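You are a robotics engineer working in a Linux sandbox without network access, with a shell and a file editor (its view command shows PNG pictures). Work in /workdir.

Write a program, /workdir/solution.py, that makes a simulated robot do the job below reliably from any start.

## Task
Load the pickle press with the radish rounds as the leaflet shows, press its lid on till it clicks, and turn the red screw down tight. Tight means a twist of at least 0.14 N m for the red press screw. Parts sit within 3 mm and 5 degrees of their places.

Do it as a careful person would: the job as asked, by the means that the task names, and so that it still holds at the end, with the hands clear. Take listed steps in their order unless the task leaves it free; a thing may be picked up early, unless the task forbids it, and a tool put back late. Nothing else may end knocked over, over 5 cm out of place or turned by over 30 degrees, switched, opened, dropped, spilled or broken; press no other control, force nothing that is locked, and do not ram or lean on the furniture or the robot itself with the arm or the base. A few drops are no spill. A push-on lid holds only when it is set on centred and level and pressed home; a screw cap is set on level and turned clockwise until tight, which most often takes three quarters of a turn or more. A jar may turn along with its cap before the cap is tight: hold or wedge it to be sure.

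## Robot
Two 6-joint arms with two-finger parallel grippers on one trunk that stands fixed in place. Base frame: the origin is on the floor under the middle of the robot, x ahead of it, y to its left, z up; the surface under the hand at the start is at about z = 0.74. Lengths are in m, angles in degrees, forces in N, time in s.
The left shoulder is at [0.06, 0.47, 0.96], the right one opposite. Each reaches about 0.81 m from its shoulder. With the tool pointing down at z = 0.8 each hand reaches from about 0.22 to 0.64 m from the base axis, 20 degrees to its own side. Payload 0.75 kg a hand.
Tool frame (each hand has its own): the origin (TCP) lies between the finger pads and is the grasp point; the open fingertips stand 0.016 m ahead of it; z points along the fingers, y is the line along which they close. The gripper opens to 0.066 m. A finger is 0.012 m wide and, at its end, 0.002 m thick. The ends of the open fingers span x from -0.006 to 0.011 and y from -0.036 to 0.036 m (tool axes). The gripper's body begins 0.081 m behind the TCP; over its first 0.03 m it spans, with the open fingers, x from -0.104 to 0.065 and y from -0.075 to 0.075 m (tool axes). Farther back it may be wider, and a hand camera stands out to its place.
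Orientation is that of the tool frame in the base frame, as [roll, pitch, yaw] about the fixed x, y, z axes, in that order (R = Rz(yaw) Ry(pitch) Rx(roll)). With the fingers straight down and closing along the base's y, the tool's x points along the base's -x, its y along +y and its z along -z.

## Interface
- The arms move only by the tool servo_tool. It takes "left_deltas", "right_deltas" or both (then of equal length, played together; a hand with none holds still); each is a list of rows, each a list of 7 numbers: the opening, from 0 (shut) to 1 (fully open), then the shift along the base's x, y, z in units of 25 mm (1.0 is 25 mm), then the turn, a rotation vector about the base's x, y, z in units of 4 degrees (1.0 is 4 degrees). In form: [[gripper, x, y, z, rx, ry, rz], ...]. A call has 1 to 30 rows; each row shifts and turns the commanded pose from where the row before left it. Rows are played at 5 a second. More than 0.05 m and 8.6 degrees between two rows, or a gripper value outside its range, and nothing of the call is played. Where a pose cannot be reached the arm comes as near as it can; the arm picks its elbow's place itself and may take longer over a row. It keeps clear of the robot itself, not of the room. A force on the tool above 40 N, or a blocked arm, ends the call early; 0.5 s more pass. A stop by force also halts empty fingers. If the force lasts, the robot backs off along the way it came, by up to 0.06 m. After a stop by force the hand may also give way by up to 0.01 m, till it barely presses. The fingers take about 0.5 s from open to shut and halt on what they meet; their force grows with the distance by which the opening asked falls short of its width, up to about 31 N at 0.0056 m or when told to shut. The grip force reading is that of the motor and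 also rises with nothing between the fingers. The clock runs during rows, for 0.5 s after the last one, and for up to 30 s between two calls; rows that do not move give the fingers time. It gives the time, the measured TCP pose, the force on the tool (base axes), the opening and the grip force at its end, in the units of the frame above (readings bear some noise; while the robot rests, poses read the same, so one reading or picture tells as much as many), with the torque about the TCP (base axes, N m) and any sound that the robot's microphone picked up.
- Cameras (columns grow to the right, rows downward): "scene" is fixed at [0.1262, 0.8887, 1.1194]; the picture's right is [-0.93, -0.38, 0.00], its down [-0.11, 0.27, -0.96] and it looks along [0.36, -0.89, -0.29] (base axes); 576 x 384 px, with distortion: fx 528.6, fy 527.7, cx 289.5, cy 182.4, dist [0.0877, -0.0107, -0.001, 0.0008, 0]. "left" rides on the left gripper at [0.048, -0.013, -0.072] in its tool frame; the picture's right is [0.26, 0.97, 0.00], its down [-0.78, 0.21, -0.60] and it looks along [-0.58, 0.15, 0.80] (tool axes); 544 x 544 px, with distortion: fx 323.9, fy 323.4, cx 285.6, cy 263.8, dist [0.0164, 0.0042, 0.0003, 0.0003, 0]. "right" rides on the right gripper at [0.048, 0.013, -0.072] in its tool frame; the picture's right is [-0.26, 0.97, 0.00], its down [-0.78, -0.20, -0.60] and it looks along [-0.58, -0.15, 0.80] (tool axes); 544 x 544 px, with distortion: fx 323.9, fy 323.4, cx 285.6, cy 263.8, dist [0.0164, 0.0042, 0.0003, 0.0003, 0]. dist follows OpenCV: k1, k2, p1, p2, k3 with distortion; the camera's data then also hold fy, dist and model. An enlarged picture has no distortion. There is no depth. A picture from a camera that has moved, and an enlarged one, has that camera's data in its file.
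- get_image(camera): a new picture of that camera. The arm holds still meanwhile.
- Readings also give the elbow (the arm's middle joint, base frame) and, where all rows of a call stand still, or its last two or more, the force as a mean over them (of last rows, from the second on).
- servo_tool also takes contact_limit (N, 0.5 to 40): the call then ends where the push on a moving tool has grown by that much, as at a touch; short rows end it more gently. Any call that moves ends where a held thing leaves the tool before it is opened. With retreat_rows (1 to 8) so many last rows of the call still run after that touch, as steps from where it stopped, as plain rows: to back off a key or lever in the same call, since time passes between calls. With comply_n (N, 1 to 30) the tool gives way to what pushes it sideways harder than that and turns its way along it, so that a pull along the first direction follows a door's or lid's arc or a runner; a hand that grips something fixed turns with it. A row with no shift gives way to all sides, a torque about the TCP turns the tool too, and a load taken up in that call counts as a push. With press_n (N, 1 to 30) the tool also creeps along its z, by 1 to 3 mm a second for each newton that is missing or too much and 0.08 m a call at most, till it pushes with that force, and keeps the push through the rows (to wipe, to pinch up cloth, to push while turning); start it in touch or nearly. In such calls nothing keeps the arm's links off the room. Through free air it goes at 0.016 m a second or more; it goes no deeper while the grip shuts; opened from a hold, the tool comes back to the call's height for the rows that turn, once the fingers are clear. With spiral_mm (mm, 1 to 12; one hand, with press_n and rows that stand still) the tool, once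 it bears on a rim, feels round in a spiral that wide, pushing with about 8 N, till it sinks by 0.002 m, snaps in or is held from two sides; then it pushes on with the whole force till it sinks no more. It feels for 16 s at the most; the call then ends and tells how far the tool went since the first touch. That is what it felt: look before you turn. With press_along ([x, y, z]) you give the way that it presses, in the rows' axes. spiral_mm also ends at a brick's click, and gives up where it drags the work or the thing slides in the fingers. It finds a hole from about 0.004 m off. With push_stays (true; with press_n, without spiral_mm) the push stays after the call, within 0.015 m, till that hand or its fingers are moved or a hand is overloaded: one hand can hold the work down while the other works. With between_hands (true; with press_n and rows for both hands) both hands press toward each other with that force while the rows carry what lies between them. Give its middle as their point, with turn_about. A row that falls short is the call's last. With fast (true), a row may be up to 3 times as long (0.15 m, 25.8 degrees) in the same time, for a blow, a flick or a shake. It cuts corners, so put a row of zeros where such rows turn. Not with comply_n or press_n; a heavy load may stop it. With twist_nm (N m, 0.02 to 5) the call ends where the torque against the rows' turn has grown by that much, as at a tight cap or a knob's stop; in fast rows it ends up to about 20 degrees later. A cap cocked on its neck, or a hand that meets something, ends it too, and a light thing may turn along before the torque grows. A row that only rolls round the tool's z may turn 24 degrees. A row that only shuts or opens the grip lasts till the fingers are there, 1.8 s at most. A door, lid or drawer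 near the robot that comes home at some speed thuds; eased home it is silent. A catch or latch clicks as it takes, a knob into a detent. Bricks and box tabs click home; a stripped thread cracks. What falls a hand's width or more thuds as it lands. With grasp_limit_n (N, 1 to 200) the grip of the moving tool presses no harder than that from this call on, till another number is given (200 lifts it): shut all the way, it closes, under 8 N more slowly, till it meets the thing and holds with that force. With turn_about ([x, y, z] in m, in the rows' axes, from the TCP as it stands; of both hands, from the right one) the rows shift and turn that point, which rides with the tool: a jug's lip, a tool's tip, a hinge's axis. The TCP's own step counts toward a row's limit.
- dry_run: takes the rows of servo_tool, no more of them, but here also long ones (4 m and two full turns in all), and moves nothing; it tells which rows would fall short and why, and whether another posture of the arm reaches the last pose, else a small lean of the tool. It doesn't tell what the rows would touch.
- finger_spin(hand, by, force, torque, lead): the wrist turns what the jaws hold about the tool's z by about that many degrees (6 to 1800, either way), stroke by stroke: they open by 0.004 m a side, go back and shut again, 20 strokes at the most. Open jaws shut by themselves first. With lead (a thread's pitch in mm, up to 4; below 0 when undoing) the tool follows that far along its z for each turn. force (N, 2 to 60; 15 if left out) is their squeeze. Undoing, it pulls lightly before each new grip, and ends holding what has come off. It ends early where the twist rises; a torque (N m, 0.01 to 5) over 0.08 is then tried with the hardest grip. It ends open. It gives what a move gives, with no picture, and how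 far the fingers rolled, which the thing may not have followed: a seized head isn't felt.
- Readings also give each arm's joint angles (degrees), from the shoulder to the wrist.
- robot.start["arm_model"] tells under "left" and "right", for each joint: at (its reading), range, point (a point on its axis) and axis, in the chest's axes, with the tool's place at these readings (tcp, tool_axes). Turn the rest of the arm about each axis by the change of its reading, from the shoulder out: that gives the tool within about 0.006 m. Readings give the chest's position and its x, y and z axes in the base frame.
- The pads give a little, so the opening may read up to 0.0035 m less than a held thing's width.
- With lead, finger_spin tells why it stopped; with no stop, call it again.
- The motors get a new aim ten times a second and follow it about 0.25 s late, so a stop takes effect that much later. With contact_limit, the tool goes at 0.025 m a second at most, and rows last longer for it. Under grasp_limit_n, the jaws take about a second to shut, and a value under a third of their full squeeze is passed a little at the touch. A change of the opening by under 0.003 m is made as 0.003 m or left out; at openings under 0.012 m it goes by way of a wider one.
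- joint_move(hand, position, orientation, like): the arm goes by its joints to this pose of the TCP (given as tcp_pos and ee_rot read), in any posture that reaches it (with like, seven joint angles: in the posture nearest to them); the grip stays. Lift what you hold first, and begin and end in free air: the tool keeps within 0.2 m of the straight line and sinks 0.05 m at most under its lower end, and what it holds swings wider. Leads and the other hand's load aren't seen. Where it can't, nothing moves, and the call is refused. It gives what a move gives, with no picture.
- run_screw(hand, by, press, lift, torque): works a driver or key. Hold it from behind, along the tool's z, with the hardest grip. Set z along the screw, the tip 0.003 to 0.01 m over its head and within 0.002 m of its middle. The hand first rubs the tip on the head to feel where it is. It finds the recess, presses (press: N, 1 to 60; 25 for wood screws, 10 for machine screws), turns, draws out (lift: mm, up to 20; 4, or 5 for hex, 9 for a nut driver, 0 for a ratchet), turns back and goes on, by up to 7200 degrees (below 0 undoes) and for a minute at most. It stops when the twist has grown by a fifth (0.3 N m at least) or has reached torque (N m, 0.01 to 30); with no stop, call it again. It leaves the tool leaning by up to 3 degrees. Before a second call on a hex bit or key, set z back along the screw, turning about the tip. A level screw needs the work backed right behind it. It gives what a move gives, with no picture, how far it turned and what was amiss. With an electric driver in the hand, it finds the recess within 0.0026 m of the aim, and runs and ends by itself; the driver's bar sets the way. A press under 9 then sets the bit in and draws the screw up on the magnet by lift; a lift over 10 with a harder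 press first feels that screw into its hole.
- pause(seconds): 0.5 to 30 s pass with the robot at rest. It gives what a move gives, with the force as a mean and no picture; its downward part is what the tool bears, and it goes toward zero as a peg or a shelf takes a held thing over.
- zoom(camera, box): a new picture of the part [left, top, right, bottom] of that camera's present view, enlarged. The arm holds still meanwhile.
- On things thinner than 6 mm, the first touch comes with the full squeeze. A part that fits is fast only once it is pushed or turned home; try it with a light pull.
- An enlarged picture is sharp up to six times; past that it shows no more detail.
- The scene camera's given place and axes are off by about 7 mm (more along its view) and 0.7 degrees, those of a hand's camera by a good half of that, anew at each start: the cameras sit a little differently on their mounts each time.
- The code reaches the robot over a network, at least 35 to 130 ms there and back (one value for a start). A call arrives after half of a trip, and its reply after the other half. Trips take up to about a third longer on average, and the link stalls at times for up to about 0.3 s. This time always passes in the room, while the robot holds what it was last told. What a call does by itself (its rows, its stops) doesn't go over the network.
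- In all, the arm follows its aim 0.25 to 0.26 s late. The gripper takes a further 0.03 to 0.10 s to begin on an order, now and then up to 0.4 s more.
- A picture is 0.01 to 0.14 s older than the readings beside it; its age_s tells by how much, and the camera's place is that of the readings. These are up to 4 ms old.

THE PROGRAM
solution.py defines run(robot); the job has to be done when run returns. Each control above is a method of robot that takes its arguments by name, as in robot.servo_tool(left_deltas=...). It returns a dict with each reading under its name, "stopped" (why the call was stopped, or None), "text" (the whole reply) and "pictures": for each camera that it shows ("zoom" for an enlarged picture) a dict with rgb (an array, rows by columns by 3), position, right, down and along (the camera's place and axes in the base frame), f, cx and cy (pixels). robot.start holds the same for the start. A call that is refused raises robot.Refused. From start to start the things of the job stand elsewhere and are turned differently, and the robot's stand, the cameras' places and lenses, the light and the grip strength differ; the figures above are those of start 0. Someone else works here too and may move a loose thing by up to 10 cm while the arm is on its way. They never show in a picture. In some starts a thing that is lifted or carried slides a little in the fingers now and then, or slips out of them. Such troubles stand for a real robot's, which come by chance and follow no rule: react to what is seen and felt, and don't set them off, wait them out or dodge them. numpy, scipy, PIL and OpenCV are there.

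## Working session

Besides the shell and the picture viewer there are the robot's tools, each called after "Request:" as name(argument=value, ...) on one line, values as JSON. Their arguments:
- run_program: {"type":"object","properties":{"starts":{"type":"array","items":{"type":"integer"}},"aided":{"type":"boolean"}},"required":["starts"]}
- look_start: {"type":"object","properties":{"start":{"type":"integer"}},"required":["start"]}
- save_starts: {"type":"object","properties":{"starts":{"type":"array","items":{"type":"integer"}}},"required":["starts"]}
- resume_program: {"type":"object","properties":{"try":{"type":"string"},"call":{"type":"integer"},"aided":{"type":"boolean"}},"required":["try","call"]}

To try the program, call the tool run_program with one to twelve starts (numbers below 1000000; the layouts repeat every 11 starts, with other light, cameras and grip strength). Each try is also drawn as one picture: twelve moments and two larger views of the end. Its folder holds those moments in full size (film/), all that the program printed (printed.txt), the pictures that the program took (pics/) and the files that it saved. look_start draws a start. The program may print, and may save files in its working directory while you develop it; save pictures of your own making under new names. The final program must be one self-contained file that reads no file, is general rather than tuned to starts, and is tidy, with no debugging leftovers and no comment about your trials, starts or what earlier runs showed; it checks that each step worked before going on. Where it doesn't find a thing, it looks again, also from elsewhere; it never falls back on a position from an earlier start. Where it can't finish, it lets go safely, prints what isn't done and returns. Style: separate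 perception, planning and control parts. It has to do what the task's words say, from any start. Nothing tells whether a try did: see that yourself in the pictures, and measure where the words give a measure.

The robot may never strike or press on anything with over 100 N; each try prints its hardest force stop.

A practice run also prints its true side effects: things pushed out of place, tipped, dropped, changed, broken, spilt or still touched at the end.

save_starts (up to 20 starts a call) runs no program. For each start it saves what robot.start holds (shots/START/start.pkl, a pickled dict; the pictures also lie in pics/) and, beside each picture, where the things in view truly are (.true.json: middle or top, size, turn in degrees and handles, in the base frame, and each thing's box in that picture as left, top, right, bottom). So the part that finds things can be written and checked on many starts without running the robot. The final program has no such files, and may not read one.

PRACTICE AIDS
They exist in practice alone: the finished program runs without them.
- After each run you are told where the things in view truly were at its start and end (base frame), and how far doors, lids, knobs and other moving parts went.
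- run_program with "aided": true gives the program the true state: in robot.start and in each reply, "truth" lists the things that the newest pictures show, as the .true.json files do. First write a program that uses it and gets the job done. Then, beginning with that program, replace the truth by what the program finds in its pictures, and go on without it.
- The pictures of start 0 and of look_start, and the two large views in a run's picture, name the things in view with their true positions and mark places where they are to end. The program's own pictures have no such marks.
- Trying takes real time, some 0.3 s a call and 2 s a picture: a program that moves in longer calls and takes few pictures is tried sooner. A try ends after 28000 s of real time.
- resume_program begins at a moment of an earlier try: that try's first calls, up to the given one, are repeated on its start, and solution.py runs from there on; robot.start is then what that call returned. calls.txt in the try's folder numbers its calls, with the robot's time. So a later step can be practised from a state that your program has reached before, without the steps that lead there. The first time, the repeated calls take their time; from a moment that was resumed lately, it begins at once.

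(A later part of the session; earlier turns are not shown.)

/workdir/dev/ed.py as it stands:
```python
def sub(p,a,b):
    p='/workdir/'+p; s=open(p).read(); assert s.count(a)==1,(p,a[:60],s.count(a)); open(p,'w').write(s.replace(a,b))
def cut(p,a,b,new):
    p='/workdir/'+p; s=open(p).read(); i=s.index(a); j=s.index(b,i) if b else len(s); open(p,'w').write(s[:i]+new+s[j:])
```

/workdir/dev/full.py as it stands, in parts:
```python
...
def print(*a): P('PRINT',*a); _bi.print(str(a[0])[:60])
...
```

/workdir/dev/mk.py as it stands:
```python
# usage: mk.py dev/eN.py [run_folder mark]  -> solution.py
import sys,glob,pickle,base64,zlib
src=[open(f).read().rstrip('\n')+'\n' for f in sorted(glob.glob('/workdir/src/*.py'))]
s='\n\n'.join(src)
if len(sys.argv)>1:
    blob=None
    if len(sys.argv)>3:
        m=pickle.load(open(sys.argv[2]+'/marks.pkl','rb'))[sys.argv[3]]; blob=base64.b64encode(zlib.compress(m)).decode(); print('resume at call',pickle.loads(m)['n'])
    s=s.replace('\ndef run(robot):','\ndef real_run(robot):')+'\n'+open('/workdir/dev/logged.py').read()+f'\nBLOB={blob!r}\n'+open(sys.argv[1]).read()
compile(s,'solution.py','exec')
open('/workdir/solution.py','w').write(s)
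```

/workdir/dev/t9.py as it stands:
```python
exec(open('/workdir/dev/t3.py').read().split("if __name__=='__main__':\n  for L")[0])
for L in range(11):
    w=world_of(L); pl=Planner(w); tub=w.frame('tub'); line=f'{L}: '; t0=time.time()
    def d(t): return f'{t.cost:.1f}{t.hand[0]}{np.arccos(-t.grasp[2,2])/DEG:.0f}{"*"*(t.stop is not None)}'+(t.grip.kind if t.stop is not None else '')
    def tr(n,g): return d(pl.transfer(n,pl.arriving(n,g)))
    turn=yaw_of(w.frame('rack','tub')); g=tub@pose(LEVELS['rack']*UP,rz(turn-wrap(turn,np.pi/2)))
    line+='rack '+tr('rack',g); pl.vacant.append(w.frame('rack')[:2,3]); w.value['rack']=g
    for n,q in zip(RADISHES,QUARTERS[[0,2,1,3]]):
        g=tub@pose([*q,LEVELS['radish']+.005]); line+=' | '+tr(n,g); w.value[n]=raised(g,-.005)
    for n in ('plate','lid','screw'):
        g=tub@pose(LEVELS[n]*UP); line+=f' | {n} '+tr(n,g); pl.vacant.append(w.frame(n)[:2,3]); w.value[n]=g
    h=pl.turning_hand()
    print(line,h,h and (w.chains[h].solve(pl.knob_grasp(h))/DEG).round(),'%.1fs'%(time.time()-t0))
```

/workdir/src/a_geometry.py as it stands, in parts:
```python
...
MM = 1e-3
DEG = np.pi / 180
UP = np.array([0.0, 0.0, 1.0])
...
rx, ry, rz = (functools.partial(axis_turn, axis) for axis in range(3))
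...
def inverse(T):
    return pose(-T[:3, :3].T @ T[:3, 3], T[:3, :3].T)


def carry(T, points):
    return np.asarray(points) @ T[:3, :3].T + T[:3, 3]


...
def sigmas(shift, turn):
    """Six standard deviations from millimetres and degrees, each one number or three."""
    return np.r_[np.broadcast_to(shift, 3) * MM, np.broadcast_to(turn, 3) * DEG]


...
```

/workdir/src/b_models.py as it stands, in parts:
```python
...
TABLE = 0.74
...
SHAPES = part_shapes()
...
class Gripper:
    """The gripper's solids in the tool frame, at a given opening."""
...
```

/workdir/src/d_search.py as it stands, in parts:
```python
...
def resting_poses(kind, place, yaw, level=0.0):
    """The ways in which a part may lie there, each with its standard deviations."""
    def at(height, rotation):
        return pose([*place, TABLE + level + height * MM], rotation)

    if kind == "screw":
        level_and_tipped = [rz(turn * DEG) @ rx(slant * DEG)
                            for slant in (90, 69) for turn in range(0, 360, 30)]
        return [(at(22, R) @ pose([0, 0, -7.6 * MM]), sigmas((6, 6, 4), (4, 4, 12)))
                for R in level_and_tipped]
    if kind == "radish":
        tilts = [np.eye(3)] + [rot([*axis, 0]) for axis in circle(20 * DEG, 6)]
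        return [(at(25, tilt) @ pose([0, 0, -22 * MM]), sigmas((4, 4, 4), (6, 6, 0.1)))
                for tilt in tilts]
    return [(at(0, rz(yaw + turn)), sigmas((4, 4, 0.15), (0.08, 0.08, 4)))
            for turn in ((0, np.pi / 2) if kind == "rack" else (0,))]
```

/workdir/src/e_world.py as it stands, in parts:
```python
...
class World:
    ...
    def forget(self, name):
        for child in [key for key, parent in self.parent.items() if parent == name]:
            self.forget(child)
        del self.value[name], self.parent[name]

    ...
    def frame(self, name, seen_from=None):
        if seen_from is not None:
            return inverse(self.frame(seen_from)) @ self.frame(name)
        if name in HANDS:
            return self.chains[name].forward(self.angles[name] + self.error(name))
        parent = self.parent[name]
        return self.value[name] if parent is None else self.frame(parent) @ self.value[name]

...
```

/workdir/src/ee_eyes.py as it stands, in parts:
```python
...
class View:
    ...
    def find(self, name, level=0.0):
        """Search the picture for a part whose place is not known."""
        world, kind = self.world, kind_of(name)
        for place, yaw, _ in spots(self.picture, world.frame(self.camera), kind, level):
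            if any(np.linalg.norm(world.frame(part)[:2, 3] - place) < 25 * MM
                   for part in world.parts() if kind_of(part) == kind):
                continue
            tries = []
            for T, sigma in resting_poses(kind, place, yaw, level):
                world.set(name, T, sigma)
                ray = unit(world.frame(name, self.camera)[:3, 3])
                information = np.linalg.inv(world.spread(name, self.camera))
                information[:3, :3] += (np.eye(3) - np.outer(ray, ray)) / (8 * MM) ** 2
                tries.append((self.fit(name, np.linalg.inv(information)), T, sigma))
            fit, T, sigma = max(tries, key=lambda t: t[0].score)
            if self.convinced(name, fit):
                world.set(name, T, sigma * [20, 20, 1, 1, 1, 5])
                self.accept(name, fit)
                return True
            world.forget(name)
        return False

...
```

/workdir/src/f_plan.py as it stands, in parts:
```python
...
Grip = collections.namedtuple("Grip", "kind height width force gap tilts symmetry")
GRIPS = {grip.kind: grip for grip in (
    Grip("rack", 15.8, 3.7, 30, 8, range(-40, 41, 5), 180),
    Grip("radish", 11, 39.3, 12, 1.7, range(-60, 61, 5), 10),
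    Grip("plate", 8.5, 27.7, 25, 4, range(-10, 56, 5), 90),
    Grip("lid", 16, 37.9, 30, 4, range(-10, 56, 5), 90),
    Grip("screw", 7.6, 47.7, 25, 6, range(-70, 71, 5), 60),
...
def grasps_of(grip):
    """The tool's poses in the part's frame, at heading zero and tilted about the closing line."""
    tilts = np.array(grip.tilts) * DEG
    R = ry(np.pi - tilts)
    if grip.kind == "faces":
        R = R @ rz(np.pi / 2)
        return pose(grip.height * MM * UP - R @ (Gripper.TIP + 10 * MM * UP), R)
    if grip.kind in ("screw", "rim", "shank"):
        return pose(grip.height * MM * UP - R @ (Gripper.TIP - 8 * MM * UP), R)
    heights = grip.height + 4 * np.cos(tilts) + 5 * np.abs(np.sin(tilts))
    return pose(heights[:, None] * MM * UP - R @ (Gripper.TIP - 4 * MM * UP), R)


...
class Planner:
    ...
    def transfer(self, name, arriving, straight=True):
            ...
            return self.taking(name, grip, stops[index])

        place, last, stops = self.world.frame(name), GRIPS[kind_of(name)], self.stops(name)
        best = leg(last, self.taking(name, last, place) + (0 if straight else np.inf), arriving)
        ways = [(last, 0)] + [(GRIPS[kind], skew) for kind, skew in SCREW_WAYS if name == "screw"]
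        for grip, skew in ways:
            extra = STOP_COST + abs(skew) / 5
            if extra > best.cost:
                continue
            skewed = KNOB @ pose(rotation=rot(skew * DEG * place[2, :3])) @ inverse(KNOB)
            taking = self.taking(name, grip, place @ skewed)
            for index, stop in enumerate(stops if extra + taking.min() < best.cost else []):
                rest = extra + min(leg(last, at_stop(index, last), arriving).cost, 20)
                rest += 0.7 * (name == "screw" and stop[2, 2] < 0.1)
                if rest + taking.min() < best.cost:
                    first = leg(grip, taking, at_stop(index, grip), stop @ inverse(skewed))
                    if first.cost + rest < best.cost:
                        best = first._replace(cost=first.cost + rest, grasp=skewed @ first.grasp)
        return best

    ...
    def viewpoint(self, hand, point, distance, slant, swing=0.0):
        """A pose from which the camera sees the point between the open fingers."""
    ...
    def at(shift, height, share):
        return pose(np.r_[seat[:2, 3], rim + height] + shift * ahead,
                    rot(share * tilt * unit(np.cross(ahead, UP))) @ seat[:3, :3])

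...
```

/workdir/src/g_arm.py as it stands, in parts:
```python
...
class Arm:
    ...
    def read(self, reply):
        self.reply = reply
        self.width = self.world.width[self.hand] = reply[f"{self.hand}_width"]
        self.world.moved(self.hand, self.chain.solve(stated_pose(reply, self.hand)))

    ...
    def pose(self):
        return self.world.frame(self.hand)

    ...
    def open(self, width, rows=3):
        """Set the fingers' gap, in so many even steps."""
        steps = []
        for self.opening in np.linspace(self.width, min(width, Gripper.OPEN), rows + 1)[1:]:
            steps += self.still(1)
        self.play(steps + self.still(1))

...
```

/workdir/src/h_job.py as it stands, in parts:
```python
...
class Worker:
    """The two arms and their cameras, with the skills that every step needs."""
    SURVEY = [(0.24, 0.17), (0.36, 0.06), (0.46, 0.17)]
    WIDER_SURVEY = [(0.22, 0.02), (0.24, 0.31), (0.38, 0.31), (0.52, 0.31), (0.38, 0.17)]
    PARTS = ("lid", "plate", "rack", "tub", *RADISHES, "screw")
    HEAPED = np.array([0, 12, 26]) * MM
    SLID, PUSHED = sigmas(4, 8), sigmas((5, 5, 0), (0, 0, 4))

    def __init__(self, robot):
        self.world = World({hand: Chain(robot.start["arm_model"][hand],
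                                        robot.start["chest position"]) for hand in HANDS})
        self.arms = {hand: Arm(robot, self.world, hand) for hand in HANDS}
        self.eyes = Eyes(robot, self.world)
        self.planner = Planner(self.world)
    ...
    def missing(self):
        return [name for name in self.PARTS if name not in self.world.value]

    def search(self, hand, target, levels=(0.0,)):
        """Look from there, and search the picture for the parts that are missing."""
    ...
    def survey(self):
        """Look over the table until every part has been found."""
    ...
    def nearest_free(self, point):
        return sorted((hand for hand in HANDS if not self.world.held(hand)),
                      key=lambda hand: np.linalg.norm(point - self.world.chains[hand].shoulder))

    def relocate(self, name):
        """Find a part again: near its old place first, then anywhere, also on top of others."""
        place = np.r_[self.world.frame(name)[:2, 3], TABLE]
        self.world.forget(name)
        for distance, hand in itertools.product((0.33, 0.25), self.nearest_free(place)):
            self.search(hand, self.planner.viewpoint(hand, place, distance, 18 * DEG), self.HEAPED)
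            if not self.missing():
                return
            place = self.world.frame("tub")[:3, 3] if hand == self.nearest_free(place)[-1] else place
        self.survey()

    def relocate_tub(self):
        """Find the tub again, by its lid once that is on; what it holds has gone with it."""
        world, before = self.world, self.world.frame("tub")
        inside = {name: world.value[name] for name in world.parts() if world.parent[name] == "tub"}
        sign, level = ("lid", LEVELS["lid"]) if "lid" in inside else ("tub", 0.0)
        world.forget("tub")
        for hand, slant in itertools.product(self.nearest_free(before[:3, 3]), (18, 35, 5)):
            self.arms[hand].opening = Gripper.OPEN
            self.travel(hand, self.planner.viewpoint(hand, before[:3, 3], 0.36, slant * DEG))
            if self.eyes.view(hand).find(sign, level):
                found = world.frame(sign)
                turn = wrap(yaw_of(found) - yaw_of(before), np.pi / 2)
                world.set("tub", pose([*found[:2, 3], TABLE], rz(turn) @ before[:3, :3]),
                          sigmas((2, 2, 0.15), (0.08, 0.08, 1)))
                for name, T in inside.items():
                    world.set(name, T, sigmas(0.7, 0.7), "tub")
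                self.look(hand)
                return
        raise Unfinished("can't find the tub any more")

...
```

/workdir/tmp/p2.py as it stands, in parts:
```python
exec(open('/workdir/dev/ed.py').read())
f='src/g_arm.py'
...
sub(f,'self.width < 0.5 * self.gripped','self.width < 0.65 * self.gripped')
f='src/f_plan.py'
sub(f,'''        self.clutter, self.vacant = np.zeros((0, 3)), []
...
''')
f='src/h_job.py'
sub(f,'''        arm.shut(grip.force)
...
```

```bash
cd /workdir && export OMP_NUM_THREADS=1 && cat > tmp/p3.py <<'E'
exec(open('/workdir/dev/ed.py').read())
f='src/h_job.py'
cut(f,'''        place = np.r_[self.world.frame(name)[:2, 3], TABLE]
''','''    def relocate_tub''','''        places = np.r_[self.world.frame(name)[:2, 3], TABLE], self.world.frame("tub")[:3, 3]
        self.world.forget(name)
        for place, distance in zip(places, (0.33, 0.25)):
            for hand in self.nearest_free(place):
                self.search(hand, self.planner.viewpoint(hand, place, distance, 18 * DEG),
                            self.HEAPED)
                if not self.missing():
                    return
        self.survey()

''')
sub(f,'np.array([0, 12, 26]) * MM','np.array([0, 12, 28, 58, 71]) * MM')
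f='src/ee_eyes.py'
sub(f,'''        """Search the picture for a part whose place is not known."""
''','''        """Search the picture for a part whose place is not known; high up, only at the tub."""
''')
sub(f,'''                continue
            tries = []
''','''                continue
            if level > 15 * MM and "tub" in world.value and np.linalg.norm(
                    world.frame("tub")[:2, 3] - place) > 80 * MM:
                continue
            tries = []
''')
f='src/d_search.py'
sub(f,'''    return [(at(0, rz(yaw + turn)), sigmas((4, 4, 0.15), (0.08, 0.08, 4)))
            for turn in ((0, np.pi / 2) if kind == "rack" else (0,))]
''','''    sigma = sigmas((4, 4, 6), (6, 6, 4)) if level else sigmas((4, 4, 0.15), (0.08, 0.08, 4))
    return [(at(0, rz(yaw + turn)), sigma) for turn in ((0, np.pi / 2) if kind == "rack" else (0,))]
''')
f='src/f_plan.py'
sub(f,'Grip("rack", 15.8,','Grip("rack", 10.5,')
sub(f,'''    return pose(heights[:, None] * MM * UP - R @ (Gripper.TIP - 4 * MM * UP), R)
''','''    beside_low_rib = np.where(tilts < 0, 14, -14) * (grip.kind == "rack")
    return pose(np.c_[beside_low_rib, 0 * tilts, heights] * MM - R @ (Gripper.TIP - 4 * MM * UP), R)
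''')
E
python3 tmp/p3.py; cat > tmp/t.py <<'E'
exec(open('/workdir/dev/lib.py').read())
g=GRIPS['rack']; p=SHAPES['rack'].points; p=p[(np.abs(p[:,1])>.002)]
print([ (t,round(float(Gripper(.0177).distance(carry(inverse(T),p)).min()/MM),1)) for t,T in zip(g.tilts,grasps_of(g))])
E
python3 tmp/t.py; python3 dev/t9.py; python3 dev/mk.py dev/full.py
```

```text
[(-40, 7.1), (-35, 6.8), (-30, 6.6), (-25, 6.4), (-20, 6.2), (-15, 6.2), (-10, 6.2), (-5, 6.1), (0, 5.5), (5, 5.9), (10, 6.1), (15, 6.2), (20, 6.4), (25, 6.6), (30, 6.8), (35, 7.1), (40, 7.4)]
0: rack 0.0l0 | 3.8l15 | 8.9l30*radish | 4.6l20 | 7.4r25*radish | plate 0.0l0 | lid 0.0l0 | screw 5.2l95*faces left [ -45.   45.   60.    0.   76. -105.] 1.5s
1: rack 0.0r0 | 4.4r25 | 3.5r15 | 4.1r5 | 5.2r10 | plate 0.4r15 | lid 0.9l20 | screw 5.5r80*faces right [  48.   53.   43.    0.   83. -128.] 1.4s
2: rack 0.0r0 | 3.9l25 | 3.5r15 | 4.1r5 | 5.0r10 | plate 0.2r10 | lid 1.0l20 | screw 3.4r50 right [  47.   55.   40.    0.   85. -139.] 1.0s
3: rack 0.0l0 | 3.7l15 | 4.0r0 | 5.1r20 | 4.8l20 | plate 0.1l0 | lid 0.0l5 | screw 6.1l80*faces left [ -48.   54.   41.   -0.   85. -110.] 1.2s
4: rack 0.0r0 | 3.9l25 | 3.5r15 | 4.1r5 | 7.6r20*radish | plate 0.7r20 | lid 1.0l25 | screw 3.4r50 right [  47.   52.   45.    0.   83. -133.] 1.0s
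5: rack 0.0r0 | 4.1r25 | 3.5r15 | 5.1r15 | 4.9r10 | plate 0.1r5 | lid 1.1l25 | screw infl70 right [  47.   52.   45.    0.   83. -133.] 0.6s
6: rack 0.0r0 | 4.1r25 | 3.5r5 | 8.8r35*radish | 5.2r10 | plate 0.4r15 | lid 0.8l20 | screw 4.6r80*faces right [  48.   51.   47.    0.   82. -131.] 1.3s
7: rack 0.0r0 | 3.7r5 | 3.9r0 | 5.1r25 | 3.9r0 | plate 0.1r5 | lid 1.7r30 | screw 5.1r50 right [  41.   51.   48.    0.   81. -103.] 1.0s
8: rack 0.0l0 | 3.7l15 | 4.3r10 | 5.2l25 | 6.8r15*radish | plate 0.1l5 | lid 0.1l5 | screw 3.5l55 left [ -46.   56.   38.   -0.   86. -106.] 0.9s
9: rack 0.0l0 | 3.7l5 | 3.5l15 | 4.6l20 | 9.0l35*radish | plate 0.1l5 | lid 0.0l0 | screw 6.5l105*faces left [ -39.   37.   74.    0.   69. -159.] 1.7s
10: rack 0.0l0 | 3.7l5 | 3.7l5 | 6.1l30 | 7.1r20*radish | plate 0.0l5 | lid 0.0l0 | screw 5.0l95*faces left [ -44.   44.   60.    0.   76. -104.] 1.4s
```

Request:
run_program(starts=[121,122,123,124,125,126,127,128,129,130,131])

```text
start 121: the program ran to its end; ended at 0 s after 0 calls; force stops 0; side effects: none; picture: runs/032_start121/film.png
truly, at the start (base frame, m): pickle press tub middle [0.441, 0.082, 0.773], turned -90.0 degrees; drain rack middle [0.31, 0.095, 0.753], turned -88.0 degrees; pressure plate middle [0.314, 0.222, 0.751], turned -88.0 degrees; radish round middle [0.35, -0.068, 0.755], turned -105.0 degrees; radish round middle [0.576, 0.023, 0.751], turned 79.0 degrees; radish round middle [0.408, -0.05, 0.759], turned -90.0 degrees; radish round middle [0.58, -0.048, 0.751], turned 79.0 degrees; pickle press lid middle [0.455, 0.261, 0.757], turned -86.0 degrees; red press screw middle [0.598, 0.239, 0.761], turned 84.0 degrees; steel tea infuser middle [0.283, -0.13, 0.762], turned -90.0 degrees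; radish dish middle [0.395, -0.025, 0.744], turned -90.0 degrees; tea ball middle [0.353, -0.13, 0.751], turned -90.0 degrees; blue guest cup middle [0.423, -0.13, 0.773], turned -90.0 degrees; wooden saucer middle [0.523, -0.13, 0.746], turned -90.0 degrees; screw holder middle [0.565, 0.17, 0.755], turned -90.0 degrees; pink napkin middle [0.367, -0.33, 0.746], its own corners [[0.253, -0.239, 0.744], [0.266, -0.483, 0.753], [0.369, -0.256, 0.745], [0.502, -0.224, 0.744]], 66% lying open
truly, at the end (base frame, m): pickle press tub middle [0.441, 0.082, 0.773], turned -90.0 degrees; drain rack middle [0.31, 0.095, 0.753], turned -88.0 degrees; pressure plate middle [0.314, 0.222, 0.751], turned -88.0 degrees; radish round middle [0.35, -0.068, 0.755], turned -105.0 degrees; radish round middle [0.576, 0.023, 0.751], turned 79.0 degrees; radish round middle [0.408, -0.05, 0.759], turned -90.0 degrees; radish round middle [0.58, -0.048, 0.751], turned 79.0 degrees; pickle press lid middle [0.455, 0.261, 0.757], turned -86.0 degrees; red press screw middle [0.598, 0.239, 0.761], turned 84.0 degrees; steel tea infuser middle [0.283, -0.13, 0.762], turned -90.0 degrees; radish dish middle [0.395, -0.025, 0.744], turned -90.0 degrees; tea ball middle [0.353, -0.13, 0.751], turned -90.0 degrees; blue guest cup middle [0.423, -0.13, 0.773], turned -90.0 degrees; wooden saucer middle [0.523, -0.13, 0.746], turned -90.0 degrees; screw holder middle [0.565, 0.17, 0.755], turned -90.0 degrees; pink napkin middle [0.367, -0.33, 0.746], its own corners [[0.253, -0.239, 0.744], [0.266, -0.483, 0.753], [0.369, -0.256, 0.745], [0.502, -0.224, 0.744]], 66% lying open
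urn np.concatenate([
           ~~~~~~~~~~~~~~^^
        car

start 122: the program ran to its end; ended at 0 s after 0 calls; force stops 0; side effects: none; picture: runs/032_start122/film.png
truly, at the start (base frame, m): pickle press tub middle [0.446, -0.045, 0.773], turned -94.0 degrees; drain rack middle [0.291, -0.037, 0.753], turned -94.0 degrees; pressure plate middle [0.29, 0.115, 0.751], turned -91.0 degrees; radish round middle [0.269, -0.178, 0.757], turned -29.0 degrees; radish round middle [0.377, -0.164, 0.759], turned -92.0 degrees; radish round middle [0.479, -0.181, 0.759], turned 114.0 degrees; radish round middle [0.56, -0.192, 0.755], turned -51.0 degrees; pickle press lid middle [0.45, 0.114, 0.757], turned -79.0 degrees; red press screw middle [0.609, -0.101, 0.761], turned 30.0 degrees; steel tea infuser middle [0.283, -0.28, 0.762], turned -90.0 degrees; blue guest cup middle [0.423, -0.28, 0.773], turned -90.0 degrees; tea ball middle [0.353, -0.28, 0.751], turned -90.0 degrees; radish dish middle [0.412, -0.165, 0.744], turned -92.0 degrees; screw holder middle [0.565, 0.02, 0.755], turned -90.0 degrees; wooden saucer middle [0.523, -0.28, 0.746], turned -90.0 degrees; pink napkin middle [0.367, -0.48, 0.746], its own corners [[0.253, -0.389, 0.744], [0.267, -0.633, 0.753], [0.369, -0.406, 0.745], [0.502, -0.374, 0.744]], 66% lying open
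truly, at the end (base frame, m): pickle press tub middle [0.446, -0.045, 0.773], turned -94.0 degrees; drain rack middle [0.291, -0.037, 0.753], turned -94.0 degrees; pressure plate middle [0.29, 0.115, 0.751], turned -91.0 degrees; radish round middle [0.269, -0.178, 0.757], turned -29.0 degrees; radish round middle [0.377, -0.164, 0.759], turned -92.0 degrees; radish round middle [0.479, -0.181, 0.759], turned 114.0 degrees; radish round middle [0.56, -0.192, 0.755], turned -51.0 degrees; pickle press lid middle [0.45, 0.114, 0.757], turned -79.0 degrees; red press screw middle [0.609, -0.101, 0.761], turned 30.0 degrees; steel tea infuser middle [0.283, -0.28, 0.762], turned -90.0 degrees; blue guest cup middle [0.423, -0.28, 0.773], turned -90.0 degrees; tea ball middle [0.353, -0.28, 0.751], turned -90.0 degrees; radish dish middle [0.412, -0.165, 0.744], turned -92.0 degrees; screw holder middle [0.565, 0.02, 0.755], turned -90.0 degrees; wooden saucer middle [0.523, -0.28, 0.746], turned -90.0 degrees; pink napkin middle [0.367, -0.48, 0.746], its own corners [[0.253, -0.389, 0.744], [0.267, -0.633, 0.753], [0.369, -0.406, 0.745], [0.502, -0.374, 0.744]], 66% lying open
urn np.concatenate([
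           ~~~~~~~~~~~~~~^^
        car

start 123: the program ran to its end; ended at 0 s after 0 calls; force stops 0; side effects: none; picture: runs/032_start123/film.png
truly, at the start (base frame, m): pickle press tub middle [0.454, -0.046, 0.773], turned -84.0 degrees; drain rack middle [0.29, -0.053, 0.753], turned -90.0 degrees; pressure plate middle [0.303, 0.091, 0.751], turned 165.0 degrees; radish round middle [0.288, -0.162, 0.759], turned -91.0 degrees; radish round middle [0.358, -0.181, 0.759], turned -21.0 degrees; radish round middle [0.426, -0.164, 0.759], turned -91.0 degrees; radish round middle [0.606, -0.184, 0.751], turned 175.0 degrees; pickle press lid middle [0.458, 0.105, 0.757], turned -96.0 degrees; red press screw middle [0.611, -0.1, 0.761], turned -22.0 degrees; blue guest cup middle [0.423, -0.28, 0.773], turned -90.0 degrees; tea ball middle [0.353, -0.28, 0.751], turned -90.0 degrees; steel tea infuser middle [0.283, -0.28, 0.762], turned -90.0 degrees; radish dish middle [0.392, -0.164, 0.744], turned -91.0 degrees; wooden saucer middle [0.523, -0.28, 0.746], turned -90.0 degrees; pink napkin middle [0.367, -0.48, 0.746], its own corners [[0.253, -0.389, 0.744], [0.266, -0.633, 0.753], [0.369, -0.406, 0.745], [0.502, -0.374, 0.744]], 66% lying open; blue cup lid middle [0.62, -0.31, 0.755], turned -90.0 degrees
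truly, at the end (base frame, m): pickle press tub middle [0.454, -0.046, 0.773], turned -84.0 degrees; drain rack middle [0.29, -0.053, 0.753], turned -90.0 degrees; pressure plate middle [0.303, 0.091, 0.751], turned 165.0 degrees; radish round middle [0.288, -0.162, 0.759], turned -91.0 degrees; radish round middle [0.358, -0.181, 0.759], turned -21.0 degrees; radish round middle [0.426, -0.164, 0.759], turned -91.0 degrees; radish round middle [0.606, -0.184, 0.751], turned 175.0 degrees; pickle press lid middle [0.458, 0.105, 0.757], turned -96.0 degrees; red press screw middle [0.611, -0.1, 0.761], turned -22.0 degrees; blue guest cup middle [0.423, -0.28, 0.773], turned -90.0 degrees; tea ball middle [0.353, -0.28, 0.751], turned -90.0 degrees; steel tea infuser middle [0.283, -0.28, 0.762], turned -90.0 degrees; radish dish middle [0.392, -0.164, 0.744], turned -91.0 degrees; wooden saucer middle [0.523, -0.28, 0.746], turned -90.0 degrees; pink napkin middle [0.367, -0.48, 0.746], its own corners [[0.253, -0.389, 0.744], [0.266, -0.633, 0.753], [0.369, -0.406, 0.745], [0.502, -0.374, 0.744]], 66% lying open; blue cup lid middle [0.62, -0.31, 0.755], turned -90.0 degrees
urn np.concatenate([
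           ~~~~~~~~~~~~~~^^
        car

start 124: the program ran to its end; ended at 0 s after 0 calls; force stops 0; side effects: none; picture: runs/032_start124/film.png
truly, at the start (base frame, m): pickle press tub middle [0.449, 0.043, 0.773], turned -88.0 degrees; drain rack middle [0.298, 0.035, 0.753], turned -81.0 degrees; pressure plate middle [0.304, 0.199, 0.751], turned 167.0 degrees; radish round middle [0.273, -0.114, 0.757], turned 139.0 degrees; radish round middle [0.367, -0.078, 0.759], turned -88.0 degrees; radish round middle [0.529, -0.056, 0.759], turned 107.0 degrees; radish round middle [0.608, 0.203, 0.751], turned -8.0 degrees; pickle press lid middle [0.453, 0.193, 0.757], turned -90.0 degrees; red press screw middle [0.638, 0.069, 0.761], turned -177.0 degrees; steel tea infuser middle [0.283, -0.18, 0.762], turned -90.0 degrees; radish dish middle [0.401, -0.077, 0.744], turned -88.0 degrees; tea ball middle [0.353, -0.18, 0.751], turned -90.0 degrees; blue guest cup middle [0.423, -0.18, 0.773], turned -90.0 degrees; wooden saucer middle [0.523, -0.18, 0.746], turned -90.0 degrees; screw holder middle [0.565, 0.12, 0.755], turned -90.0 degrees; pink napkin middle [0.367, -0.38, 0.746], its own corners [[0.253, -0.289, 0.744], [0.266, -0.533, 0.753], [0.369, -0.306, 0.745], [0.502, -0.274, 0.744]], 66% lying open
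truly, at the end (base frame, m): pickle press tub middle [0.449, 0.043, 0.773], turned -88.0 degrees; drain rack middle [0.298, 0.035, 0.753], turned -81.0 degrees; pressure plate middle [0.304, 0.199, 0.751], turned 167.0 degrees; radish round middle [0.273, -0.114, 0.757], turned 139.0 degrees; radish round middle [0.367, -0.078, 0.759], turned -88.0 degrees; radish round middle [0.529, -0.056, 0.759], turned 107.0 degrees; radish round middle [0.608, 0.203, 0.751], turned -8.0 degrees; pickle press lid middle [0.453, 0.193, 0.757], turned -90.0 degrees; red press screw middle [0.638, 0.069, 0.761], turned -177.0 degrees; steel tea infuser middle [0.283, -0.18, 0.762], turned -90.0 degrees; radish dish middle [0.401, -0.077, 0.744], turned -88.0 degrees; tea ball middle [0.353, -0.18, 0.751], turned -90.0 degrees; blue guest cup middle [0.423, -0.18, 0.773], turned -90.0 degrees; wooden saucer middle [0.523, -0.18, 0.746], turned -90.0 degrees; screw holder middle [0.565, 0.12, 0.755], turned -90.0 degrees; pink napkin middle [0.367, -0.38, 0.746], its own corners [[0.253, -0.289, 0.744], [0.266, -0.533, 0.753], [0.369, -0.306, 0.745], [0.502, -0.274, 0.744]], 66% lying open
urn np.concatenate([
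           ~~~~~~~~~~~~~~^^
        car

start 125: the program ran to its end; ended at 0 s after 0 calls; force stops 0; side effects: none; picture: runs/032_start125/film.png
truly, at the start (base frame, m): pickle press tub middle [0.453, -0.055, 0.773], turned -90.0 degrees; drain rack middle [0.314, -0.051, 0.753], turned -95.0 degrees; pressure plate middle [0.401, 0.082, 0.751], turned -4.0 degrees; radish round middle [0.281, -0.158, 0.759], turned -94.0 degrees; radish round middle [0.35, -0.162, 0.759], turned -94.0 degrees; radish round middle [0.465, -0.19, 0.759], turned -97.0 degrees; radish round middle [0.613, -0.119, 0.751], turned 125.0 degrees; pickle press lid middle [0.593, 0.125, 0.757], turned 176.0 degrees; red press screw middle [0.622, -0.21, 0.761], turned -108.0 degrees; blue guest cup middle [0.423, -0.28, 0.773], turned -90.0 degrees; tea ball middle [0.353, -0.28, 0.751], turned -90.0 degrees; radish dish middle [0.384, -0.164, 0.744], turned -94.0 degrees; steel tea infuser middle [0.283, -0.28, 0.762], turned -90.0 degrees; screw holder middle [0.565, 0.02, 0.755], turned -90.0 degrees; wooden saucer middle [0.523, -0.28, 0.746], turned -90.0 degrees; blue cup lid middle [0.62, -0.31, 0.755], turned -90.0 degrees
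truly, at the end (base frame, m): pickle press tub middle [0.453, -0.055, 0.773], turned -90.0 degrees; drain rack middle [0.314, -0.051, 0.753], turned -95.0 degrees; pressure plate middle [0.401, 0.082, 0.751], turned -4.0 degrees; radish round middle [0.281, -0.158, 0.759], turned -94.0 degrees; radish round middle [0.35, -0.162, 0.759], turned -94.0 degrees; radish round middle [0.465, -0.19, 0.759], turned -97.0 degrees; radish round middle [0.613, -0.119, 0.751], turned 125.0 degrees; pickle press lid middle [0.593, 0.125, 0.757], turned 176.0 degrees; red press screw middle [0.622, -0.21, 0.761], turned -108.0 degrees; blue guest cup middle [0.423, -0.28, 0.773], turned -90.0 degrees; tea ball middle [0.353, -0.28, 0.751], turned -90.0 degrees; radish dish middle [0.384, -0.164, 0.744], turned -94.0 degrees; steel tea infuser middle [0.283, -0.28, 0.762], turned -90.0 degrees; screw holder middle [0.565, 0.02, 0.755], turned -90.0 degrees; wooden saucer middle [0.523, -0.28, 0.746], turned -90.0 degrees; blue cup lid middle [0.62, -0.31, 0.755], turned -90.0 degrees
urn np.concatenate([
           ~~~~~~~~~~~~~~^^
        car

start 126: the program ran to its end; ended at 0 s after 0 calls; force stops 0; side effects: none; picture: runs/032_start126/film.png
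truly, at the start (base frame, m): pickle press tub middle [0.453, -0.055, 0.773], turned -90.0 degrees; drain rack middle [0.312, -0.057, 0.753], turned -80.0 degrees; pressure plate middle [0.297, 0.082, 0.751], turned -99.0 degrees; radish round middle [0.317, -0.179, 0.759], turned 179.0 degrees; radish round middle [0.383, -0.182, 0.759], turned -9.0 degrees; radish round middle [0.56, -0.09, 0.751], turned 122.0 degrees; radish round middle [0.582, -0.16, 0.751], turned 82.0 degrees; pickle press lid middle [0.442, 0.088, 0.757], turned -92.0 degrees; red press screw middle [0.558, -0.029, 0.761], turned -121.0 degrees; steel tea infuser middle [0.283, -0.28, 0.762], turned -90.0 degrees; blue guest cup middle [0.423, -0.28, 0.773], turned -90.0 degrees; tea ball middle [0.353, -0.28, 0.751], turned -90.0 degrees; radish dish middle [0.378, -0.178, 0.744], turned -84.0 degrees; wooden saucer middle [0.523, -0.28, 0.746], turned -90.0 degrees; pink napkin middle [0.367, -0.48, 0.746], its own corners [[0.253, -0.389, 0.744], [0.266, -0.633, 0.753], [0.369, -0.406, 0.745], [0.502, -0.374, 0.744]], 66% lying open; screw holder middle [0.565, 0.02, 0.755], turned -90.0 degrees
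truly, at the end (base frame, m): pickle press tub middle [0.453, -0.055, 0.773], turned -90.0 degrees; drain rack middle [0.312, -0.057, 0.753], turned -80.0 degrees; pressure plate middle [0.297, 0.082, 0.751], turned -99.0 degrees; radish round middle [0.317, -0.179, 0.759], turned 179.0 degrees; radish round middle [0.383, -0.182, 0.759], turned -9.0 degrees; radish round middle [0.56, -0.09, 0.751], turned 122.0 degrees; radish round middle [0.582, -0.16, 0.751], turned 82.0 degrees; pickle press lid middle [0.442, 0.088, 0.757], turned -92.0 degrees; red press screw middle [0.558, -0.029, 0.761], turned -121.0 degrees; steel tea infuser middle [0.283, -0.28, 0.762], turned -90.0 degrees; blue guest cup middle [0.423, -0.28, 0.773], turned -90.0 degrees; tea ball middle [0.353, -0.28, 0.751], turned -90.0 degrees; radish dish middle [0.378, -0.178, 0.744], turned -84.0 degrees; wooden saucer middle [0.523, -0.28, 0.746], turned -90.0 degrees; pink napkin middle [0.367, -0.48, 0.746], its own corners [[0.253, -0.389, 0.744], [0.266, -0.633, 0.753], [0.369, -0.406, 0.745], [0.502, -0.374, 0.744]], 66% lying open; screw holder middle [0.565, 0.02, 0.755], turned -90.0 degrees
urn np.concatenate([
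           ~~~~~~~~~~~~~~^^
        car

start 127: the program ran to its end; ended at 0 s after 0 calls; force stops 0; side effects: none; picture: runs/032_start127/film.png
truly, at the start (base frame, m): pickle press tub middle [0.44, -0.047, 0.773], turned -91.0 degrees; drain rack middle [0.29, -0.04, 0.753], turned -90.0 degrees; pressure plate middle [0.313, 0.108, 0.751], turned -88.0 degrees; radish round middle [0.3, -0.215, 0.758], turned -3.0 degrees; radish round middle [0.354, -0.146, 0.757], turned 3.0 degrees; radish round middle [0.614, -0.055, 0.751], turned 176.0 degrees; radish round middle [0.606, -0.171, 0.751], turned -25.0 degrees; pickle press lid middle [0.453, 0.112, 0.757], turned -87.0 degrees; red press screw middle [0.423, -0.169, 0.769], turned -101.0 degrees; blue guest cup middle [0.423, -0.28, 0.773], turned -90.0 degrees; tea ball middle [0.353, -0.28, 0.751], turned -90.0 degrees; steel tea infuser middle [0.283, -0.28, 0.762], turned -90.0 degrees; radish dish middle [0.39, -0.177, 0.744], turned -86.0 degrees; wooden saucer middle [0.523, -0.28, 0.746], turned -90.0 degrees; pink napkin middle [0.367, -0.48, 0.746], its own corners [[0.253, -0.389, 0.744], [0.266, -0.633, 0.753], [0.369, -0.406, 0.745], [0.502, -0.374, 0.744]], 66% lying open; blue cup lid middle [0.62, -0.31, 0.755], turned -90.0 degrees
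truly, at the end (base frame, m): pickle press tub middle [0.44, -0.047, 0.773], turned -91.0 degrees; drain rack middle [0.29, -0.04, 0.753], turned -90.0 degrees; pressure plate middle [0.313, 0.108, 0.751], turned -88.0 degrees; radish round middle [0.3, -0.215, 0.758], turned -3.0 degrees; radish round middle [0.354, -0.146, 0.757], turned 3.0 degrees; radish round middle [0.614, -0.055, 0.751], turned 176.0 degrees; radish round middle [0.606, -0.171, 0.751], turned -25.0 degrees; pickle press lid middle [0.453, 0.112, 0.757], turned -87.0 degrees; red press screw middle [0.423, -0.169, 0.769], turned -101.0 degrees; blue guest cup middle [0.423, -0.28, 0.773], turned -90.0 degrees; tea ball middle [0.353, -0.28, 0.751], turned -90.0 degrees; steel tea infuser middle [0.283, -0.28, 0.762], turned -90.0 degrees; radish dish middle [0.39, -0.177, 0.744], turned -86.0 degrees; wooden saucer middle [0.523, -0.28, 0.746], turned -90.0 degrees; pink napkin middle [0.367, -0.48, 0.746], its own corners [[0.253, -0.389, 0.744], [0.266, -0.633, 0.753], [0.369, -0.406, 0.745], [0.502, -0.374, 0.744]], 66% lying open; blue cup lid middle [0.62, -0.31, 0.755], turned -90.0 degrees
urn np.concatenate([
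           ~~~~~~~~~~~~~~^^
        car

start 128: the program ran to its end; ended at 0 s after 0 calls; force stops 0; side effects: none; picture: runs/032_start128/film.png
truly, at the start (base frame, m): pickle press tub middle [0.49, -0.1, 0.773], turned -6.0 degrees; drain rack middle [0.349, -0.101, 0.753], turned 11.0 degrees; pressure plate middle [0.37, 0.044, 0.751], turned -92.0 degrees; radish round middle [0.352, -0.22, 0.759], turned -94.0 degrees; radish round middle [0.421, -0.225, 0.759], turned -94.0 degrees; radish round middle [0.676, -0.217, 0.751], turned 157.0 degrees; radish round middle [0.558, -0.22, 0.759], turned -1.0 degrees; pickle press lid middle [0.5, 0.053, 0.757], turned -89.0 degrees; red press screw middle [0.645, -0.137, 0.761], turned -4.0 degrees; steel tea infuser middle [0.333, -0.33, 0.762], turned -90.0 degrees; tea ball middle [0.403, -0.33, 0.751], turned -90.0 degrees; blue guest cup middle [0.473, -0.33, 0.773], turned -90.0 degrees; radish dish middle [0.455, -0.228, 0.744], turned -94.0 degrees; wooden saucer middle [0.573, -0.33, 0.746], turned -90.0 degrees; screw holder middle [0.615, -0.03, 0.755], turned -90.0 degrees; pink napkin middle [0.417, -0.53, 0.746], its own corners [[0.303, -0.439, 0.744], [0.316, -0.683, 0.753], [0.419, -0.456, 0.745], [0.552, -0.424, 0.744]], 66% lying open
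truly, at the end (base frame, m): pickle press tub middle [0.49, -0.1, 0.773], turned -6.0 degrees; drain rack middle [0.349, -0.101, 0.753], turned 11.0 degrees; pressure plate middle [0.37, 0.044, 0.751], turned -92.0 degrees; radish round middle [0.352, -0.22, 0.759], turned -94.0 degrees; radish round middle [0.421, -0.225, 0.759], turned -94.0 degrees; radish round middle [0.676, -0.217, 0.751], turned 157.0 degrees; radish round middle [0.558, -0.22, 0.759], turned -1.0 degrees; pickle press lid middle [0.5, 0.053, 0.757], turned -89.0 degrees; red press screw middle [0.645, -0.137, 0.761], turned -4.0 degrees; steel tea infuser middle [0.333, -0.33, 0.762], turned -90.0 degrees; tea ball middle [0.403, -0.33, 0.751], turned -90.0 degrees; blue guest cup middle [0.473, -0.33, 0.773], turned -90.0 degrees; radish dish middle [0.455, -0.228, 0.744], turned -94.0 degrees; wooden saucer middle [0.573, -0.33, 0.746], turned -90.0 degrees; screw holder middle [0.615, -0.03, 0.755], turned -90.0 degrees; pink napkin middle [0.417, -0.53, 0.746], its own corners [[0.303, -0.439, 0.744], [0.316, -0.683, 0.753], [0.419, -0.456, 0.745], [0.552, -0.424, 0.744]], 66% lying open
urn np.concatenate([
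           ~~~~~~~~~~~~~~^^
        car

start 129: the program ran to its end; ended at 0 s after 0 calls; force stops 0; side effects: none; picture: runs/032_start129/film.png
truly, at the start (base frame, m): pickle press tub middle [0.461, 0.049, 0.773], turned -90.0 degrees; drain rack middle [0.295, 0.044, 0.753], turned -83.0 degrees; pressure plate middle [0.313, 0.212, 0.751], turned -91.0 degrees; radish round middle [0.288, -0.072, 0.759], turned 30.0 degrees; radish round middle [0.462, -0.094, 0.759], turned 118.0 degrees; radish round middle [0.631, 0.167, 0.751], turned 95.0 degrees; radish round middle [0.551, -0.09, 0.759], turned -164.0 degrees; pickle press lid middle [0.445, 0.214, 0.757], turned -92.0 degrees; red press screw middle [0.634, 0.083, 0.761], turned -145.0 degrees; steel tea infuser middle [0.283, -0.18, 0.762], turned -90.0 degrees; tea ball middle [0.353, -0.18, 0.751], turned -90.0 degrees; blue guest cup middle [0.423, -0.18, 0.773], turned -90.0 degrees; radish dish middle [0.423, -0.072, 0.744], turned -95.0 degrees; wooden saucer middle [0.523, -0.18, 0.746], turned -90.0 degrees; pink napkin middle [0.367, -0.38, 0.746], its own corners [[0.253, -0.289, 0.744], [0.266, -0.533, 0.753], [0.369, -0.306, 0.745], [0.502, -0.274, 0.744]], 66% lying open; blue cup lid middle [0.62, -0.21, 0.755], turned -90.0 degrees
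truly, at the end (base frame, m): pickle press tub middle [0.461, 0.049, 0.773], turned -90.0 degrees; drain rack middle [0.295, 0.044, 0.753], turned -83.0 degrees; pressure plate middle [0.313, 0.212, 0.751], turned -91.0 degrees; radish round middle [0.288, -0.072, 0.759], turned 30.0 degrees; radish round middle [0.462, -0.094, 0.759], turned 118.0 degrees; radish round middle [0.631, 0.167, 0.751], turned 95.0 degrees; radish round middle [0.551, -0.09, 0.759], turned -164.0 degrees; pickle press lid middle [0.445, 0.214, 0.757], turned -92.0 degrees; red press screw middle [0.634, 0.083, 0.761], turned -145.0 degrees; steel tea infuser middle [0.283, -0.18, 0.762], turned -90.0 degrees; tea ball middle [0.353, -0.18, 0.751], turned -90.0 degrees; blue guest cup middle [0.423, -0.18, 0.773], turned -90.0 degrees; radish dish middle [0.423, -0.072, 0.744], turned -95.0 degrees; wooden saucer middle [0.523, -0.18, 0.746], turned -90.0 degrees; pink napkin middle [0.367, -0.38, 0.746], its own corners [[0.253, -0.289, 0.744], [0.266, -0.533, 0.753], [0.369, -0.306, 0.745], [0.502, -0.274, 0.744]], 66% lying open; blue cup lid middle [0.62, -0.21, 0.755], turned -90.0 degrees
urn np.concatenate([
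           ~~~~~~~~~~~~~~^^
        car

start 130: the program ran to its end; ended at 0 s after 0 calls; force stops 0; side effects: none; picture: runs/032_start130/film.png
truly, at the start (base frame, m): pickle press tub middle [0.454, 0.149, 0.773], turned -90.0 degrees; drain rack middle [0.305, 0.178, 0.753], turned -85.0 degrees; pressure plate middle [0.294, 0.315, 0.751], turned -96.0 degrees; radish round middle [0.308, 0.049, 0.759], turned 173.0 degrees; radish round middle [0.382, -0.003, 0.756], turned 103.0 degrees; radish round middle [0.626, 0.146, 0.751], turned -80.0 degrees; radish round middle [0.602, 0.052, 0.751], turned -97.0 degrees; pickle press lid middle [0.448, 0.297, 0.757], turned -94.0 degrees; red press screw middle [0.506, 0.034, 0.769], turned 161.0 degrees; steel tea infuser middle [0.283, -0.08, 0.762], turned -90.0 degrees; tea ball middle [0.353, -0.08, 0.751], turned -90.0 degrees; blue guest cup middle [0.423, -0.08, 0.773], turned -90.0 degrees; radish dish middle [0.401, 0.032, 0.744], turned -92.0 degrees; wooden saucer middle [0.523, -0.08, 0.746], turned -90.0 degrees; pink napkin middle [0.367, -0.28, 0.746], its own corners [[0.253, -0.189, 0.744], [0.266, -0.433, 0.753], [0.369, -0.206, 0.745], [0.502, -0.174, 0.744]], 66% lying open; blue cup lid middle [0.62, -0.11, 0.755], turned -90.0 degrees
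truly, at the end (base frame, m): pickle press tub middle [0.454, 0.149, 0.773], turned -90.0 degrees; drain rack middle [0.305, 0.178, 0.753], turned -85.0 degrees; pressure plate middle [0.294, 0.315, 0.751], turned -96.0 degrees; radish round middle [0.308, 0.049, 0.759], turned 173.0 degrees; radish round middle [0.382, -0.003, 0.756], turned 103.0 degrees; radish round middle [0.626, 0.146, 0.751], turned -80.0 degrees; radish round middle [0.602, 0.052, 0.751], turned -97.0 degrees; pickle press lid middle [0.448, 0.297, 0.757], turned -94.0 degrees; red press screw middle [0.506, 0.034, 0.769], turned 161.0 degrees; steel tea infuser middle [0.283, -0.08, 0.762], turned -90.0 degrees; tea ball middle [0.353, -0.08, 0.751], turned -90.0 degrees; blue guest cup middle [0.423, -0.08, 0.773], turned -90.0 degrees; radish dish middle [0.401, 0.032, 0.744], turned -92.0 degrees; wooden saucer middle [0.523, -0.08, 0.746], turned -90.0 degrees; pink napkin middle [0.367, -0.28, 0.746], its own corners [[0.253, -0.189, 0.744], [0.266, -0.433, 0.753], [0.369, -0.206, 0.745], [0.502, -0.174, 0.744]], 66% lying open; blue cup lid middle [0.62, -0.11, 0.755], turned -90.0 degrees
urn np.concatenate([
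           ~~~~~~~~~~~~~~^^
        car

start 131: the program ran to its end; ended at 0 s after 0 calls; force stops 0; side effects: none; picture: runs/032_start131/film.png
truly, at the start (base frame, m): pickle press tub middle [0.453, 0.095, 0.773], turned -90.0 degrees; drain rack middle [0.303, 0.104, 0.753], turned -92.0 degrees; pressure plate middle [0.285, 0.246, 0.751], turned 162.0 degrees; radish round middle [0.287, -0.057, 0.758], turned 60.0 degrees; radish round middle [0.361, -0.025, 0.759], turned -90.0 degrees; radish round middle [0.614, 0.081, 0.751], turned -164.0 degrees; radish round middle [0.545, -0.036, 0.755], turned 153.0 degrees; pickle press lid middle [0.454, 0.246, 0.757], turned -85.0 degrees; red press screw middle [0.595, 0.273, 0.761], turned 59.0 degrees; steel tea infuser middle [0.283, -0.13, 0.762], turned -90.0 degrees; tea ball middle [0.353, -0.13, 0.751], turned -90.0 degrees; blue guest cup middle [0.423, -0.13, 0.773], turned -90.0 degrees; radish dish middle [0.395, -0.025, 0.744], turned -90.0 degrees; screw holder middle [0.565, 0.17, 0.755], turned -90.0 degrees; wooden saucer middle [0.523, -0.13, 0.746], turned -90.0 degrees; pink napkin middle [0.367, -0.33, 0.746], its own corners [[0.253, -0.239, 0.744], [0.266, -0.483, 0.753], [0.369, -0.256, 0.745], [0.502, -0.224, 0.744]], 66% lying open
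truly, at the end (base frame, m): pickle press tub middle [0.453, 0.095, 0.773], turned -90.0 degrees; drain rack middle [0.303, 0.104, 0.753], turned -92.0 degrees; pressure plate middle [0.285, 0.246, 0.751], turned 162.0 degrees; radish round middle [0.287, -0.057, 0.758], turned 60.0 degrees; radish round middle [0.361, -0.025, 0.759], turned -90.0 degrees; radish round middle [0.614, 0.081, 0.751], turned -164.0 degrees; radish round middle [0.545, -0.036, 0.755], turned 153.0 degrees; pickle press lid middle [0.454, 0.246, 0.757], turned -85.0 degrees; red press screw middle [0.595, 0.273, 0.761], turned 59.0 degrees; steel tea infuser middle [0.283, -0.13, 0.762], turned -90.0 degrees; tea ball middle [0.353, -0.13, 0.751], turned -90.0 degrees; blue guest cup middle [0.423, -0.13, 0.773], turned -90.0 degrees; radish dish middle [0.395, -0.025, 0.744], turned -90.0 degrees; screw holder middle [0.565, 0.17, 0.755], turned -90.0 degrees; wooden saucer middle [0.523, -0.13, 0.746], turned -90.0 degrees; pink napkin middle [0.367, -0.33, 0.746], its own corners [[0.253, -0.239, 0.744], [0.266, -0.483, 0.753], [0.369, -0.256, 0.745], [0.502, -0.224, 0.744]], 66% lying open
urn np.concatenate([
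           ~~~~~~~~~~~~~~^^
        car
```

```bash
cd /workdir && python3 - <<'E'
exec(open('/workdir/dev/ed.py').read())
sub('src/f_plan.py','''np.concatenate([
            carry(''','''np.concatenate([np.zeros((0, 3))] + [
            carry(''')
E
python3 dev/mk.py dev/full.py
```

```text
(no output)
```

Request:
run_program(starts=[126])

```text
start 126: the program ran to its end; ended at 963 s after 373 calls; force stops 0; side effects: none; picture: runs/033_start126/film.png
truly, at the start (base frame, m): pickle press tub middle [0.453, -0.055, 0.773], turned -90.0 degrees; drain rack middle [0.312, -0.057, 0.753], turned -80.0 degrees; pressure plate middle [0.297, 0.082, 0.751], turned -99.0 degrees; radish round middle [0.317, -0.179, 0.759], turned 179.0 degrees; radish round middle [0.383, -0.182, 0.759], turned -9.0 degrees; radish round middle [0.56, -0.09, 0.751], turned 122.0 degrees; radish round middle [0.582, -0.16, 0.751], turned 82.0 degrees; pickle press lid middle [0.442, 0.088, 0.757], turned -92.0 degrees; red press screw middle [0.558, -0.029, 0.761], turned -121.0 degrees; steel tea infuser middle [0.283, -0.28, 0.762], turned -90.0 degrees; blue guest cup middle [0.423, -0.28, 0.773], turned -90.0 degrees; tea ball middle [0.353, -0.28, 0.751], turned -90.0 degrees; radish dish middle [0.378, -0.178, 0.744], turned -84.0 degrees; wooden saucer middle [0.523, -0.28, 0.746], turned -90.0 degrees; pink napkin middle [0.367, -0.48, 0.746], its own corners [[0.253, -0.389, 0.744], [0.266, -0.633, 0.753], [0.369, -0.406, 0.745], [0.502, -0.374, 0.744]], 66% lying open; screw holder middle [0.565, 0.02, 0.755], turned -90.0 degrees
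truly, at the end (base frame, m): pickle press tub middle [0.45, -0.057, 0.773], turned -89.0 degrees; drain rack middle [0.451, -0.057, 0.756], turned -89.0 degrees; pressure plate middle [0.45, -0.058, 0.783], turned -89.0 degrees; radish round middle [0.422, -0.03, 0.761], turned -149.0 degrees; radish round middle [0.422, -0.084, 0.761], turned -112.0 degrees; radish round middle [0.477, -0.03, 0.761], turned 135.0 degrees; radish round middle [0.478, -0.086, 0.761], turned 6.0 degrees; pickle press lid middle [0.45, -0.057, 0.816], turned -179.0 degrees; red press screw middle [0.276, 0.079, 0.768], turned 14.0 degrees; steel tea infuser middle [0.283, -0.28, 0.762], turned -90.0 degrees; pink napkin middle [0.367, -0.48, 0.746], its own corners [[0.253, -0.389, 0.744], [0.266, -0.633, 0.753], [0.369, -0.406, 0.745], [0.502, -0.374, 0.744]], 66% lying open; tea ball middle [0.353, -0.28, 0.751], turned -90.0 degrees; blue guest cup middle [0.423, -0.28, 0.773], turned -90.0 degrees; radish dish middle [0.378, -0.178, 0.744], turned -84.0 degrees; wooden saucer middle [0.523, -0.28, 0.746], turned -90.0 degrees
the right arm was stopped: right hand out of reach, approach
the screw is not where it was; trying again
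the screw is not where it was; trying again
the screw is not where it was; trying again
the screw is not where it was; trying again
the screw is not where it was; trying again
the screw is not where it was; trying again
Stopped: too much went wrong with the screw. Not done: stand
```

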